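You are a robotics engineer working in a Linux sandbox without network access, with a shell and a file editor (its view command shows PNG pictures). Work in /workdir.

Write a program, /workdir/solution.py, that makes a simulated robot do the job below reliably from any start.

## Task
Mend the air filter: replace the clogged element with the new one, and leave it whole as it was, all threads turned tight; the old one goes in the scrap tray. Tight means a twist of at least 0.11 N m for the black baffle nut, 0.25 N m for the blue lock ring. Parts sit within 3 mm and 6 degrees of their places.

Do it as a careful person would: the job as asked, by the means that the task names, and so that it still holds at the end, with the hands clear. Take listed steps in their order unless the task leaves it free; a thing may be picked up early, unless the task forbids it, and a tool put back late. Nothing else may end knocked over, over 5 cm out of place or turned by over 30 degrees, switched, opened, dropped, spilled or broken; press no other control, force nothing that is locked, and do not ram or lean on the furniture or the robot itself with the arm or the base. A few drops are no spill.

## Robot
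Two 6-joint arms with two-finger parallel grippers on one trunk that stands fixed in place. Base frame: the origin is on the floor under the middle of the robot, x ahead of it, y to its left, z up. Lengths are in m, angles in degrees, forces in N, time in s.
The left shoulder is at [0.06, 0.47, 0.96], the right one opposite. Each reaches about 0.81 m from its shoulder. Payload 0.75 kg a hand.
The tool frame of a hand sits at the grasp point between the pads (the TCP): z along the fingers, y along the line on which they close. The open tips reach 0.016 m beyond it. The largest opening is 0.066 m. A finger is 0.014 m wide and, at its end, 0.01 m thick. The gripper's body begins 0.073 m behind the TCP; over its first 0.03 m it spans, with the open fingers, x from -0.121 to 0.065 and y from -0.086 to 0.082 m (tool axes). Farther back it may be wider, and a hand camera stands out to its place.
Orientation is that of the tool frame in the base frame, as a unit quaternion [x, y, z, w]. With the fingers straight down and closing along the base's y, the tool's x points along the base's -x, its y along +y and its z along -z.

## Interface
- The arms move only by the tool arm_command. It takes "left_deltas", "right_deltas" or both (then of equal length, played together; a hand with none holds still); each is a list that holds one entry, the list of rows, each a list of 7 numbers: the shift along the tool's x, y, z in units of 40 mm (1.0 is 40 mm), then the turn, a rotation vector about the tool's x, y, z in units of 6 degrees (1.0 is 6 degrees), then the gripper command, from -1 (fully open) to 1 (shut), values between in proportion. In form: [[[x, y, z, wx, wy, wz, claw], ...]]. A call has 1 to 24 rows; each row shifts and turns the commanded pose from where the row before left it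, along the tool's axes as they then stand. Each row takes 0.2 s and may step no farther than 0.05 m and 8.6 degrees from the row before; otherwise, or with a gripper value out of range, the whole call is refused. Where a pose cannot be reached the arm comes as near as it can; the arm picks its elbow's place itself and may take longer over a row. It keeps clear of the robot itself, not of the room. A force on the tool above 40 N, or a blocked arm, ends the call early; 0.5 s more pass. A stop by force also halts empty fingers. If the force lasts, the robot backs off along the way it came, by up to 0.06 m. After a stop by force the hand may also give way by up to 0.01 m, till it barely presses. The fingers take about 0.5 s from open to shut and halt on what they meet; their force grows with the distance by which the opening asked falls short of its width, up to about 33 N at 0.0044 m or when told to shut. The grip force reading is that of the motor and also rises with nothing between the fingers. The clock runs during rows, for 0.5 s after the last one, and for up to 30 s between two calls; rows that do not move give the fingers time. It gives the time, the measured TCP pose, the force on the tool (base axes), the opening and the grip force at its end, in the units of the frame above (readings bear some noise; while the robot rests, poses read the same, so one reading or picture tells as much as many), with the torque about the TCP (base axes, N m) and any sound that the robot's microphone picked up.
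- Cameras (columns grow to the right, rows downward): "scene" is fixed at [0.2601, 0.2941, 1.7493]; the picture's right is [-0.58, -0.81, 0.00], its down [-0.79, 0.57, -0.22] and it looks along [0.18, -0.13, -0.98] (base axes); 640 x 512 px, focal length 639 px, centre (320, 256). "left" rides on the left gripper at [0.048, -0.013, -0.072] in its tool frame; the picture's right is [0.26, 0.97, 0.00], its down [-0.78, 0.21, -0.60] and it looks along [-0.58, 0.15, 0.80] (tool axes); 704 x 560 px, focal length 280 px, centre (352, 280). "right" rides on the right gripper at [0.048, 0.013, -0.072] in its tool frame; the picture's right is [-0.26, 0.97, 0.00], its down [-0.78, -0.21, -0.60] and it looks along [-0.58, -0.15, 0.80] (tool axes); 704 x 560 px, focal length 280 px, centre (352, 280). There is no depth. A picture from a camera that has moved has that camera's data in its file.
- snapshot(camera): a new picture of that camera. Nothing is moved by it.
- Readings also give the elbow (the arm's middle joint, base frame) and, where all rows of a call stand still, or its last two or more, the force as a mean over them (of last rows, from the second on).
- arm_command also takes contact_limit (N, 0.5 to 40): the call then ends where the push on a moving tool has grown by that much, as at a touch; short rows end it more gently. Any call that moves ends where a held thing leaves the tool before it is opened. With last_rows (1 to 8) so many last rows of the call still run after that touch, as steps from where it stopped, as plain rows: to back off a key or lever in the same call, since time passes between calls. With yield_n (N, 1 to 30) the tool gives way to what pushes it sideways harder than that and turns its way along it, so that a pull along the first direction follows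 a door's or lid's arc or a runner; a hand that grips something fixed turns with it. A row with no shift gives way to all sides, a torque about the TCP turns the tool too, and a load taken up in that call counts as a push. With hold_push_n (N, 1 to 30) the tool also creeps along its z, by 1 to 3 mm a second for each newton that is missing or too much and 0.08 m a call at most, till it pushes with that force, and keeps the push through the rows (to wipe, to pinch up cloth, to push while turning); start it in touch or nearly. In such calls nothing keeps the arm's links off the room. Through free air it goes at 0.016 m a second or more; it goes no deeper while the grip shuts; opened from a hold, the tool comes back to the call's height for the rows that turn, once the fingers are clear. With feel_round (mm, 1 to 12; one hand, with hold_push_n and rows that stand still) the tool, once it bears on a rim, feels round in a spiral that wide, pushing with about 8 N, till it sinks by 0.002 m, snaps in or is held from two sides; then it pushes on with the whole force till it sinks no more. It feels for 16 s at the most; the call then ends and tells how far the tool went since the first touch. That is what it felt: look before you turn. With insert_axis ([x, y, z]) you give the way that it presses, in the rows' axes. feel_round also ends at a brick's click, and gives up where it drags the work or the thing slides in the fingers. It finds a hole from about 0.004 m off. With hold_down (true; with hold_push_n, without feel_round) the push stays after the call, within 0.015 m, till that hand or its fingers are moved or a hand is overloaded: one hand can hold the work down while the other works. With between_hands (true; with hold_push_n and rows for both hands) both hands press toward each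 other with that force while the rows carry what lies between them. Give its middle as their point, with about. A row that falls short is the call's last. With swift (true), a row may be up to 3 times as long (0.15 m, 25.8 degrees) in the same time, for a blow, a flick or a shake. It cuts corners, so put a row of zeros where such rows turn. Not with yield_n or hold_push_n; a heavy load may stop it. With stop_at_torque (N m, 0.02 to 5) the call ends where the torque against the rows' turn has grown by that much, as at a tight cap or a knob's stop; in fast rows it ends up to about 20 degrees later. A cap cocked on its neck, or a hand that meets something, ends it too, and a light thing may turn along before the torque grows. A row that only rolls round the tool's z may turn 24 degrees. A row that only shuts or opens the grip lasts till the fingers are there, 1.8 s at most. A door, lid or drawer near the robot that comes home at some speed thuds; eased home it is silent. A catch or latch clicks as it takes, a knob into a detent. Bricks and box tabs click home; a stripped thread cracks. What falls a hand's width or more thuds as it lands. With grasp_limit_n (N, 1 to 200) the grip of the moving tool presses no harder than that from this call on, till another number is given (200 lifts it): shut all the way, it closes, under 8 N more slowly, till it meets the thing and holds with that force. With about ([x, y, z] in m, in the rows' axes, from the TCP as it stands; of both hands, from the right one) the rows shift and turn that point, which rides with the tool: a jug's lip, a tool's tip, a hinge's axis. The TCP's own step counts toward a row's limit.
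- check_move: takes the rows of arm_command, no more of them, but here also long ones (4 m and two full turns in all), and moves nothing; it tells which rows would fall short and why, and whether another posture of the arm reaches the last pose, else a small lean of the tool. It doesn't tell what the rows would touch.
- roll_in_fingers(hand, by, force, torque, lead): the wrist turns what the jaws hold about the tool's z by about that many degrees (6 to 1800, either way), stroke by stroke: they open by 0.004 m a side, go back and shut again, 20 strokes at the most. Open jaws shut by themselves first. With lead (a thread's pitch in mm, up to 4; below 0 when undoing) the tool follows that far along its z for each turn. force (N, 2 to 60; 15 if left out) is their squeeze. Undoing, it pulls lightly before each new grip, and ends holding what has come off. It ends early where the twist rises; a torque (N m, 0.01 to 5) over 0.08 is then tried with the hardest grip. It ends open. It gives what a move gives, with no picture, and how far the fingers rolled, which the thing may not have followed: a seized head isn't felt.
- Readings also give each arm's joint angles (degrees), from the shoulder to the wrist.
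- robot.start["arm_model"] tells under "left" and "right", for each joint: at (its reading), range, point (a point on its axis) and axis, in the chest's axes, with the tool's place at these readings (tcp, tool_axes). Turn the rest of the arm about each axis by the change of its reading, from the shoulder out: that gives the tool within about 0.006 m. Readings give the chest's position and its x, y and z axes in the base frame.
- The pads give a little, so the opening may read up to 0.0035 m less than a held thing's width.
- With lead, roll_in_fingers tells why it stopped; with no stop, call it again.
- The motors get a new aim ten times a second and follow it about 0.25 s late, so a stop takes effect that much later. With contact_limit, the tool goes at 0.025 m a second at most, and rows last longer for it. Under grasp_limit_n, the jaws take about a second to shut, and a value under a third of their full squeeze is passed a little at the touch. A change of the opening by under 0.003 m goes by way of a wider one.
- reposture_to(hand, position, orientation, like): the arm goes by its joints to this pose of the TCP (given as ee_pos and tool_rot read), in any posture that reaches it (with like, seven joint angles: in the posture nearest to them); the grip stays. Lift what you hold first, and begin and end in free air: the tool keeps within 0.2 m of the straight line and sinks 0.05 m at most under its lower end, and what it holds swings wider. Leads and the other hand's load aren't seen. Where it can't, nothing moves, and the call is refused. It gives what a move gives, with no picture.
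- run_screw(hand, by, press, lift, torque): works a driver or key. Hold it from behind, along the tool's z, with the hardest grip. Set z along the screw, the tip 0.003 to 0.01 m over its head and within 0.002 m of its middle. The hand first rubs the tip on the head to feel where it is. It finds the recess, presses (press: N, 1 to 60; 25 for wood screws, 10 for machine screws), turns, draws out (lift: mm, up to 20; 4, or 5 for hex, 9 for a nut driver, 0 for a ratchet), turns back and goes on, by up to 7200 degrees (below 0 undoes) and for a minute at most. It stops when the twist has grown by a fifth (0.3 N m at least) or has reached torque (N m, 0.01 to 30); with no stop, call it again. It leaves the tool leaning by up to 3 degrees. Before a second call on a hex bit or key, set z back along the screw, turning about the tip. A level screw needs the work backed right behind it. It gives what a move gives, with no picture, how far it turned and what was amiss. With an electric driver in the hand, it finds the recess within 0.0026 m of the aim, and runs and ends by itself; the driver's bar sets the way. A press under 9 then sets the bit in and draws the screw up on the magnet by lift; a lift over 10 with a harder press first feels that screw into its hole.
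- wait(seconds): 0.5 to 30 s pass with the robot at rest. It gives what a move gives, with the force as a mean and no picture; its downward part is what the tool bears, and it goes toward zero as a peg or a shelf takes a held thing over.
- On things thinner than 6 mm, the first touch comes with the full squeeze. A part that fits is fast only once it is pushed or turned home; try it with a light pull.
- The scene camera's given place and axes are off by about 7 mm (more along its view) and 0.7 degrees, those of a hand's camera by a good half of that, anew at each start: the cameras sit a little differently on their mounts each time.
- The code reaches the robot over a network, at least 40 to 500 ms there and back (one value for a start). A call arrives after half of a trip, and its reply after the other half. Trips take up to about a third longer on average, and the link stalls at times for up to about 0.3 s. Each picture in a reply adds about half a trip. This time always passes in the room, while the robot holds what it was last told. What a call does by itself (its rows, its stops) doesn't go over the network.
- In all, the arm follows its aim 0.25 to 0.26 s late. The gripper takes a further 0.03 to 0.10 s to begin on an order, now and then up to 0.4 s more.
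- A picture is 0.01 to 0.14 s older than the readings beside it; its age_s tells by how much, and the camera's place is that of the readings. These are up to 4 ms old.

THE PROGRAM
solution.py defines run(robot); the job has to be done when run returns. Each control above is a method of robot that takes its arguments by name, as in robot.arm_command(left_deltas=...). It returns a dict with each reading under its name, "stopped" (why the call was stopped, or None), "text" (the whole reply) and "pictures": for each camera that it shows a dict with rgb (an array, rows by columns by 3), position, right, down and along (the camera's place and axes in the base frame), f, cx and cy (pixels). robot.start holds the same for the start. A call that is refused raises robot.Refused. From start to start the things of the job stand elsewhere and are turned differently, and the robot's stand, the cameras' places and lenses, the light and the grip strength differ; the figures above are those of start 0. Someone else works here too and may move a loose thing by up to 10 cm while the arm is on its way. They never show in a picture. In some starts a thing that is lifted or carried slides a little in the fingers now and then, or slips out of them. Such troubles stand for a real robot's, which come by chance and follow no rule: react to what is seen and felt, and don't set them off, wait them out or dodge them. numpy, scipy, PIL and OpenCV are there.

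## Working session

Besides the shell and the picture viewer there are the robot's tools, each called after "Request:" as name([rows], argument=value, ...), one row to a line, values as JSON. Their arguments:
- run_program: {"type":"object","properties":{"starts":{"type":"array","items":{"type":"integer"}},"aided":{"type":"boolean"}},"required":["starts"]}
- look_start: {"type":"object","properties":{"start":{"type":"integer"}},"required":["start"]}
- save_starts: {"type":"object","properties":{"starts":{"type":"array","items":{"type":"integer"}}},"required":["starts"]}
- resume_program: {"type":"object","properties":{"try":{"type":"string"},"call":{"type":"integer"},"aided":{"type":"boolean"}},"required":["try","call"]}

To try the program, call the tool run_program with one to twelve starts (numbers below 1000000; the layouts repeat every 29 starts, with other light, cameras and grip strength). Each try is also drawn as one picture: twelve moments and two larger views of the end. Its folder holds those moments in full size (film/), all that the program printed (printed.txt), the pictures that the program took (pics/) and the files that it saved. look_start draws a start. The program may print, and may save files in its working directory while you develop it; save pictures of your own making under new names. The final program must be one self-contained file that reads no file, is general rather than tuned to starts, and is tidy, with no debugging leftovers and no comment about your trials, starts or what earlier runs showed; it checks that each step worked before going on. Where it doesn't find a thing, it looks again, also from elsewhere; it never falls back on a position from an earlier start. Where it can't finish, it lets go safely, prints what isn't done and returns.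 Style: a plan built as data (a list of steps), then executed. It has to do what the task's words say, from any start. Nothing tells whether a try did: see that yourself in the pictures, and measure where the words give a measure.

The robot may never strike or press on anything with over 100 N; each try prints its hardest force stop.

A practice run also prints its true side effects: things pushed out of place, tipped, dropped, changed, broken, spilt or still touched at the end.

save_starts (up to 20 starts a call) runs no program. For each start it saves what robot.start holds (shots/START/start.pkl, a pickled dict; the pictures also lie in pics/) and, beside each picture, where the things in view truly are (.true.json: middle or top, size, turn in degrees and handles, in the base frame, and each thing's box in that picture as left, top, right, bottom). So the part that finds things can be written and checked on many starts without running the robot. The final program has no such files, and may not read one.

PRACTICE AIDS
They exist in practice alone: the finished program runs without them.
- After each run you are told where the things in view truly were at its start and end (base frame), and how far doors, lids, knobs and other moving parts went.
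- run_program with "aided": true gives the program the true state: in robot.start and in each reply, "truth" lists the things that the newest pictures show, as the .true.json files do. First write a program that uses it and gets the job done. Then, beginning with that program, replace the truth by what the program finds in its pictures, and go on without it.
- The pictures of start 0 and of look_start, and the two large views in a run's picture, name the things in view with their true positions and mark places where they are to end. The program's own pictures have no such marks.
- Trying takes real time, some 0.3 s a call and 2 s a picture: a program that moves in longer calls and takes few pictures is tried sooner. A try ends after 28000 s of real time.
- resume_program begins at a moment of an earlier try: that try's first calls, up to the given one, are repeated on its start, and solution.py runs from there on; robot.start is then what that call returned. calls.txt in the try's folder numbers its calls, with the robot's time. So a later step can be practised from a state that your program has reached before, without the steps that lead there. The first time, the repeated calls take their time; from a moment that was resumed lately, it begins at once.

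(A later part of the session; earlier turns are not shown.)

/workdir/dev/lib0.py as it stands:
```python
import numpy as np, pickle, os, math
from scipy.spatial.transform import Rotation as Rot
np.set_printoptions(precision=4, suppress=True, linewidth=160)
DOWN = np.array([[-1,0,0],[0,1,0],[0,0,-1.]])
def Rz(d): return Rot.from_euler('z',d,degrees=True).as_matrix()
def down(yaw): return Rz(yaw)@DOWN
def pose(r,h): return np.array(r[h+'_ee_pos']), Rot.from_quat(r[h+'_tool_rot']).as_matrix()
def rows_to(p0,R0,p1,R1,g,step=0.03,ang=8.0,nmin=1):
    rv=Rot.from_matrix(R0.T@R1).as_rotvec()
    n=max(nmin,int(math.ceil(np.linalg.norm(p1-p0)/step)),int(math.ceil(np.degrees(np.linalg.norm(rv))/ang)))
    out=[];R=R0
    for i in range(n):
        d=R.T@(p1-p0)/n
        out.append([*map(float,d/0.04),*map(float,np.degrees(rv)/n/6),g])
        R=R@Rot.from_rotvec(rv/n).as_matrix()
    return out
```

View /workdir/dev/m1.png

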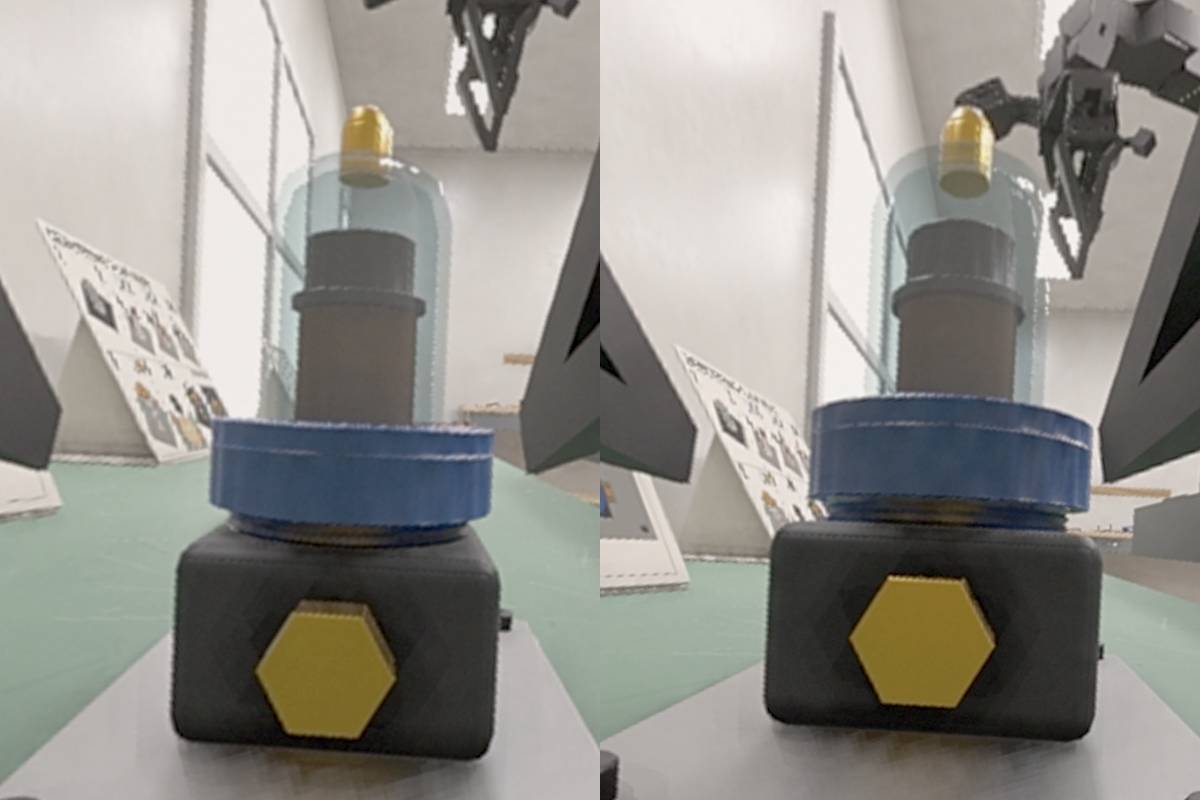

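View /workdir/dev/m2.png

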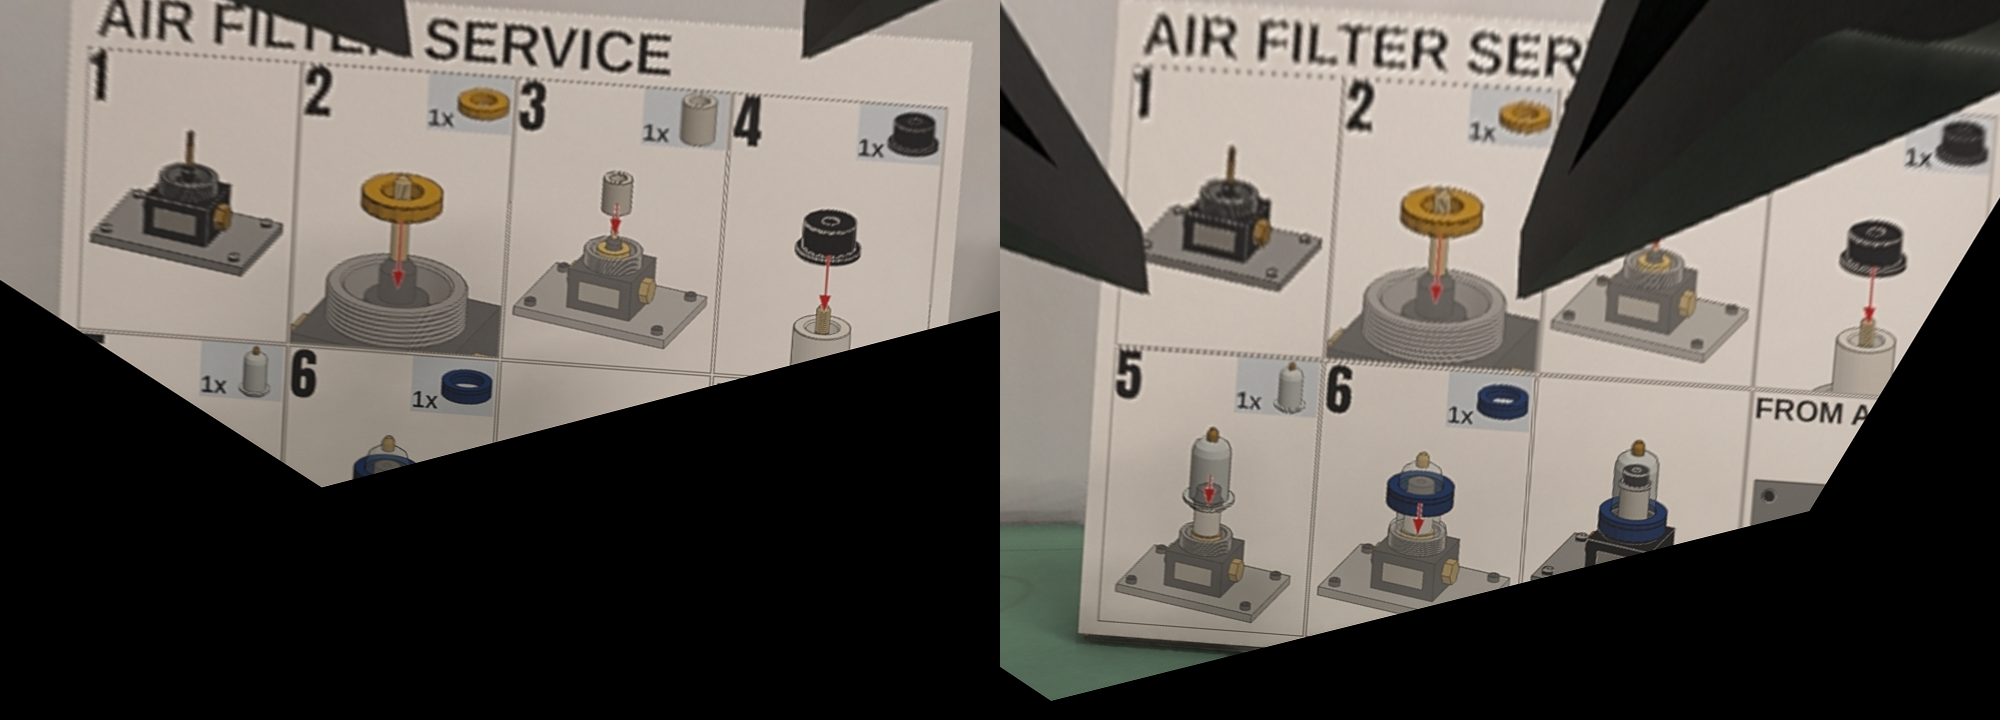

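```bash
cd /workdir; cat >> dev/lib0.py <<'E'
IDX=[0,1,3,4,5,6]
class Kin:
    def __init__(s,start,h):
        m=start['arm_model'][h]; c=np.array(start['chest position'])
        s.q0=np.array(m['at'])[IDX]; s.pt=np.array(m['point'])[IDX]+np.array([0,0,0.96]); s.ax=np.array(m['axis'])[IDX]
        s.ax/=np.linalg.norm(s.ax,axis=1)[:,None]
        s.p0=np.array(m['tcp'])+np.array([0,0,0.96]); s.R0=Rot.from_matrix(np.array(m['tool_axes']).T).as_matrix()
    def fk(s,q,jac=False):
        R=np.eye(3);t=np.zeros(3);A=[];P=[]
        for a,p,d in zip(s.ax,s.pt,np.radians(q-s.q0)):
            A.append(R@a);P.append(R@p+t)
            Rj=Rot.from_rotvec(a*d).as_matrix()
            t=t+R@(p-Rj@p);R=R@Rj
        p=R@s.p0+t;R=R@s.R0
        if jac: return p,R,np.array([np.r_[np.cross(a,p-o),a] for a,o in zip(A,P)]).T
        return p,R
    def ik(s,p,R,q):
        q=np.array(q,float)
        for i in range(40):
            pp,RR,J=s.fk(q,True)
            e=np.r_[p-pp,Rot.from_matrix(R@RR.T).as_rotvec()]
            if np.abs(e).max()<1e-7:break
            d=np.degrees(np.linalg.solve(J.T@J+1e-6*np.eye(6),J.T@e))
            q+=d/max(1,np.abs(d).max()/15)
        return q
E
cat dev/lib0.py - > solution.py <<'E'
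def run(robot):
    r=robot.start
    h='left'; K=Kin(r,h)
    st={h:pose(r,h)}
    log=[]
    def go(t,Rt,g=-1,tag='',**k):
        rows=rows_to(*st[h],np.array(t),Rt,g,**k)
        for i in range(0,len(rows),24):
            r=robot.arm_command(**{h+'_deltas':[rows[i:i+24]]})
        st[h]=(np.array(t),Rt)
        show(r,tag)
    def show(r,tag):
        t,Rt=st[h]
        q=np.array(r[h+'_joint angles'])[IDX]; qc=K.ik(t,Rt,q); p,R=pose(r,h); qm=K.ik(p,R,q)
        log.append((tag,r['time'],t,Rt,p,R,q,qc,qm,r[h+'_contact_force'],r[h+'_ft_torque']))
        print(tag,r['time'],'c',np.round(t*1000,1),'m-c',np.round((p-t)*1000,1),'q',q,'qc-q',np.round(qc-q,2),'qm-q',np.round(qm-q,2),'F',r[h+'_contact_force'],r[h+'_ft_torque'])
    robot.arm_command(right_deltas=[rows_to(*pose(r,'right'),np.array([0.3,-0.3,1.05]),down(0),-1)])
    B=np.array([0.415,0.08,0.96]); R=down(-48)
    go(B,R)
    for i in range(4): show(robot.wait(seconds=1),'wait')
    p=B.copy()
    for d,n in [((0,0,-.003),12),((0,0,.003),12),((0,0,-.003),10)]:
        for i in range(n):
            p=p+d; go(p,R,tag='z')
    for i in range(4): show(robot.wait(seconds=1),'wait')
    for v,tag in [(Rz(-48)@[.002,0,0],'r'),(Rz(-48)@[0,.002,0],'t')]:
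        for sg,n in[(1,8),(-1,14),(1,6)]:
            for i in range(n):
                p=p+sg*v; go(p,R,tag=tag)
    for ax in range(3):
        for sg,n in[(1,5),(-1,10),(1,5)]:
            for i in range(n):
                R=R@Rot.from_rotvec(np.eye(3)[ax]*sg*0.7,degrees=True).as_matrix(); go(p,R,tag='w%d'%ax)
    pickle.dump(log,open('log.pkl','wb'))
E
```

```text
(no output)
```

Request:
run_program(starts=[1])

```text
start 1: the program ran to its end; ended at 163 s after 160 calls; force stops 0; side effects: none; picture: runs/005_start1/film.png
truly, at the start (base frame, m): yellow swirl ring middle [0.415, 0.08, 0.796], turned -90.0 degrees; new element middle [0.521, -0.148, 0.755], turned -175.0 degrees; clear filter bowl middle [0.415, 0.08, 0.831], turned -90.0 degrees; black baffle nut middle [0.415, 0.08, 0.836], turned -90.0 degrees; blue lock ring middle [0.415, 0.08, 0.797], turned -90.0 degrees; clogged element middle [0.415, 0.08, 0.814], turned -90.0 degrees; filter scrap top [0.378, 0.295, 0.744], turned -73.0 degrees; scrap tray middle [0.378, 0.295, 0.754], turned -73.0 degrees; leaflet middle [0.659, 0.03, 0.873], turned -89.0 degrees
truly, at the end (base frame, m): yellow swirl ring middle [0.415, 0.08, 0.796], turned -90.0 degrees; new element middle [0.521, -0.148, 0.755], turned -175.0 degrees; clear filter bowl middle [0.415, 0.08, 0.831], turned -90.0 degrees; black baffle nut middle [0.415, 0.08, 0.836], turned -90.0 degrees; blue lock ring middle [0.415, 0.08, 0.797], turned -90.0 degrees; clogged element middle [0.415, 0.08, 0.814], turned -90.0 degrees; filter scrap top [0.378, 0.295, 0.744], turned -73.0 degrees; leaflet middle [0.659, 0.03, 0.873], turned -89.0 degrees; scrap tray middle [0.378, 0.295, 0.754], turned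 -73.0 degrees; green abrasive flap middle [0.381, -0.494, 0.766], turned 0.0 degrees; blue abrasive flap middle [0.445, -0.494, 0.766], turned 0.0 degrees; blue abrasive flap middle [0.381, -0.54, 0.766], turned 0.0 degrees; red abrasive flap middle [0.445, -0.54, 0.766], turned 0.0 degrees; red abrasive flap middle [0.381, -0.586, 0.766], turned 0.0 degrees; cream flap holder middle [0.445, -0.54, 0.747], turned -90.0 degrees; green abrasive flap middle [0.445, -0.586, 0.766], turned 0.0 degrees
23, -0.02]
w2 152.8 c [415.  80. 930.] m-c [-0.6  0.   2.3] q [47.7 37.1 58.8  0.1 84.  -1.5] qc-q [-0.01  0.23  0.13 -0.1  -0.2   0.44] qm-q [ 0.01 -0.07  0.21 -0.04 -0.14 -0.02] F [0.7, 0.6, 2.0] [0.25, 0.23, -0.05]
w2 153.8 c [415.  80. 930.] m-c [-0.6  0.   2.1] q [47.7 37.1 58.8  0.1 84.  -0.6] qc-q [-0.01  0.23  0.13 -0.1  -0.2   0.24] qm-q [-0.    0.03  0.08  0.01  0.    0.08] F [-2.6, 1.8, 0.8] [0.06, 0.08, -0.07]
w2 154.7 c [415.  80. 930.] m-c [-0.6  0.   2. ] q [47.7 37.2 58.8  0.1 84.   0.3] qc-q [-0.01  0.13  0.13 -0.1  -0.2   0.04] qm-q [-0.   -0.07  0.09  0.01 -0.02 -0.05] F [-2.0, 1.8, 0.5] [0.1, 0.05, -0.01]
w2 155.7 c [415.  80. 930.] m-c [-0.6  0.   1.9] q [47.7 37.2 58.9  0.1 84.   0.6] qc-q [-0.01  0.13  0.03 -0.1  -0.2   0.44] qm-q [-0.   -0.06  0.01  0.01 -0.04  0.01] F [-1.4, 1.8, 1.1] [0.1, 0.1, -0.04]
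w2 156.7 c [415.  80. 930.] m-c [-0.5  0.   1.8] q [47.7 37.2 58.9  0.1 84.   1.5] qc-q [-0.01  0.13  0.03 -0.1  -0.2   0.24] qm-q [-0.01 -0.04 -0.01  0.01 -0.04 -0.02] F [-1.2, 1.3, 1.1] [0.1, 0.04, -0.03]
w2 157.6 c [415.  80. 930.] m-c [-0.3 -0.1  1.6] q [47.7 37.2 58.9  0.1 84.   2.4] qc-q [-0.01  0.13  0.03 -0.1  -0.2   0.04] qm-q [-0.02  0.01 -0.07  0.01 -0.04 -0.06] F [-1.5, 1.9, 0.1] [0.1, 0.05, -0.07]
w2 158.6 c [415.  80. 930.] m-c [-0.3 -0.1  1.5] q [47.7 37.2 58.9  0.1 84.   2.7] qc-q [-0.01  0.13  0.03 -0.1  -0.2   0.44] qm-q [-0.02  0.02 -0.05  0.01 -0.05  0.  ] F [-2.1, 2.0, 1.1] [0.12, 0.08, -0.03]
w2 159.5 c [415.  80. 930.] m-c [-0.3 -0.1  1.4] q [47.7 37.2 58.9  0.1 83.9  2.7] qc-q [-0.01  0.13  0.03 -0.1  -0.1  -0.26] qm-q [-0.02  0.02 -0.04  0.01  0.03  0.  ] F [-2.2, 1.7, 0.9] [0.09, 0.07, 0.03]
w2 160.5 c [415.  80. 930.] m-c [-0.3 -0.1  1.3] q [47.7 37.2 58.9  0.1 83.9  1.9] qc-q [-0.01  0.13  0.03 -0.1  -0.1  -0.16] qm-q [-0.02  0.02 -0.03  0.01  0.01  0.08] F [-2.0, 1.4, 1.5] [0.1, 0.06, 0.03]
w2 161.4 c [415.  80. 930.] m-c [-0.3 -0.1  1.2] q [47.7 37.2 58.9  0.1 83.9  1. ] qc-q [-0.01  0.13  0.03 -0.1  -0.1   0.04] qm-q [-0.02  0.02 -0.01  0.01 -0.    0.06] F [-1.9, 2.3, 1.4] [0.08, 0.09, -0.02]
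w2 162.4 c [415.  80. 930.] m-c [-0.3 -0.1  1.1] q [47.7 37.2 58.9  0.1 83.9  0.7] qc-q [-0.01  0.13  0.03 -0.1  -0.1  -0.36] qm-q [-0.04  0.12 -0.16  0.06  0.16 -0.13] F [-1.9, 1.5, 0.6] [0.14, 0.05, 0.06]
w2 163.4 c [415.  80. 930.] m-c [-0.4  0.   1.2] q [47.7 37.2 58.9  0.1 83.9 -0.4] qc-q [-0.01  0.13  0.03 -0.1  -0.1   0.04] qm-q [-0.02 -0.01  0.05  0.01 -0.03  0.02] F [-4.9, 4.4, -1.4] [-0.09, -0.11, -0.02]
```

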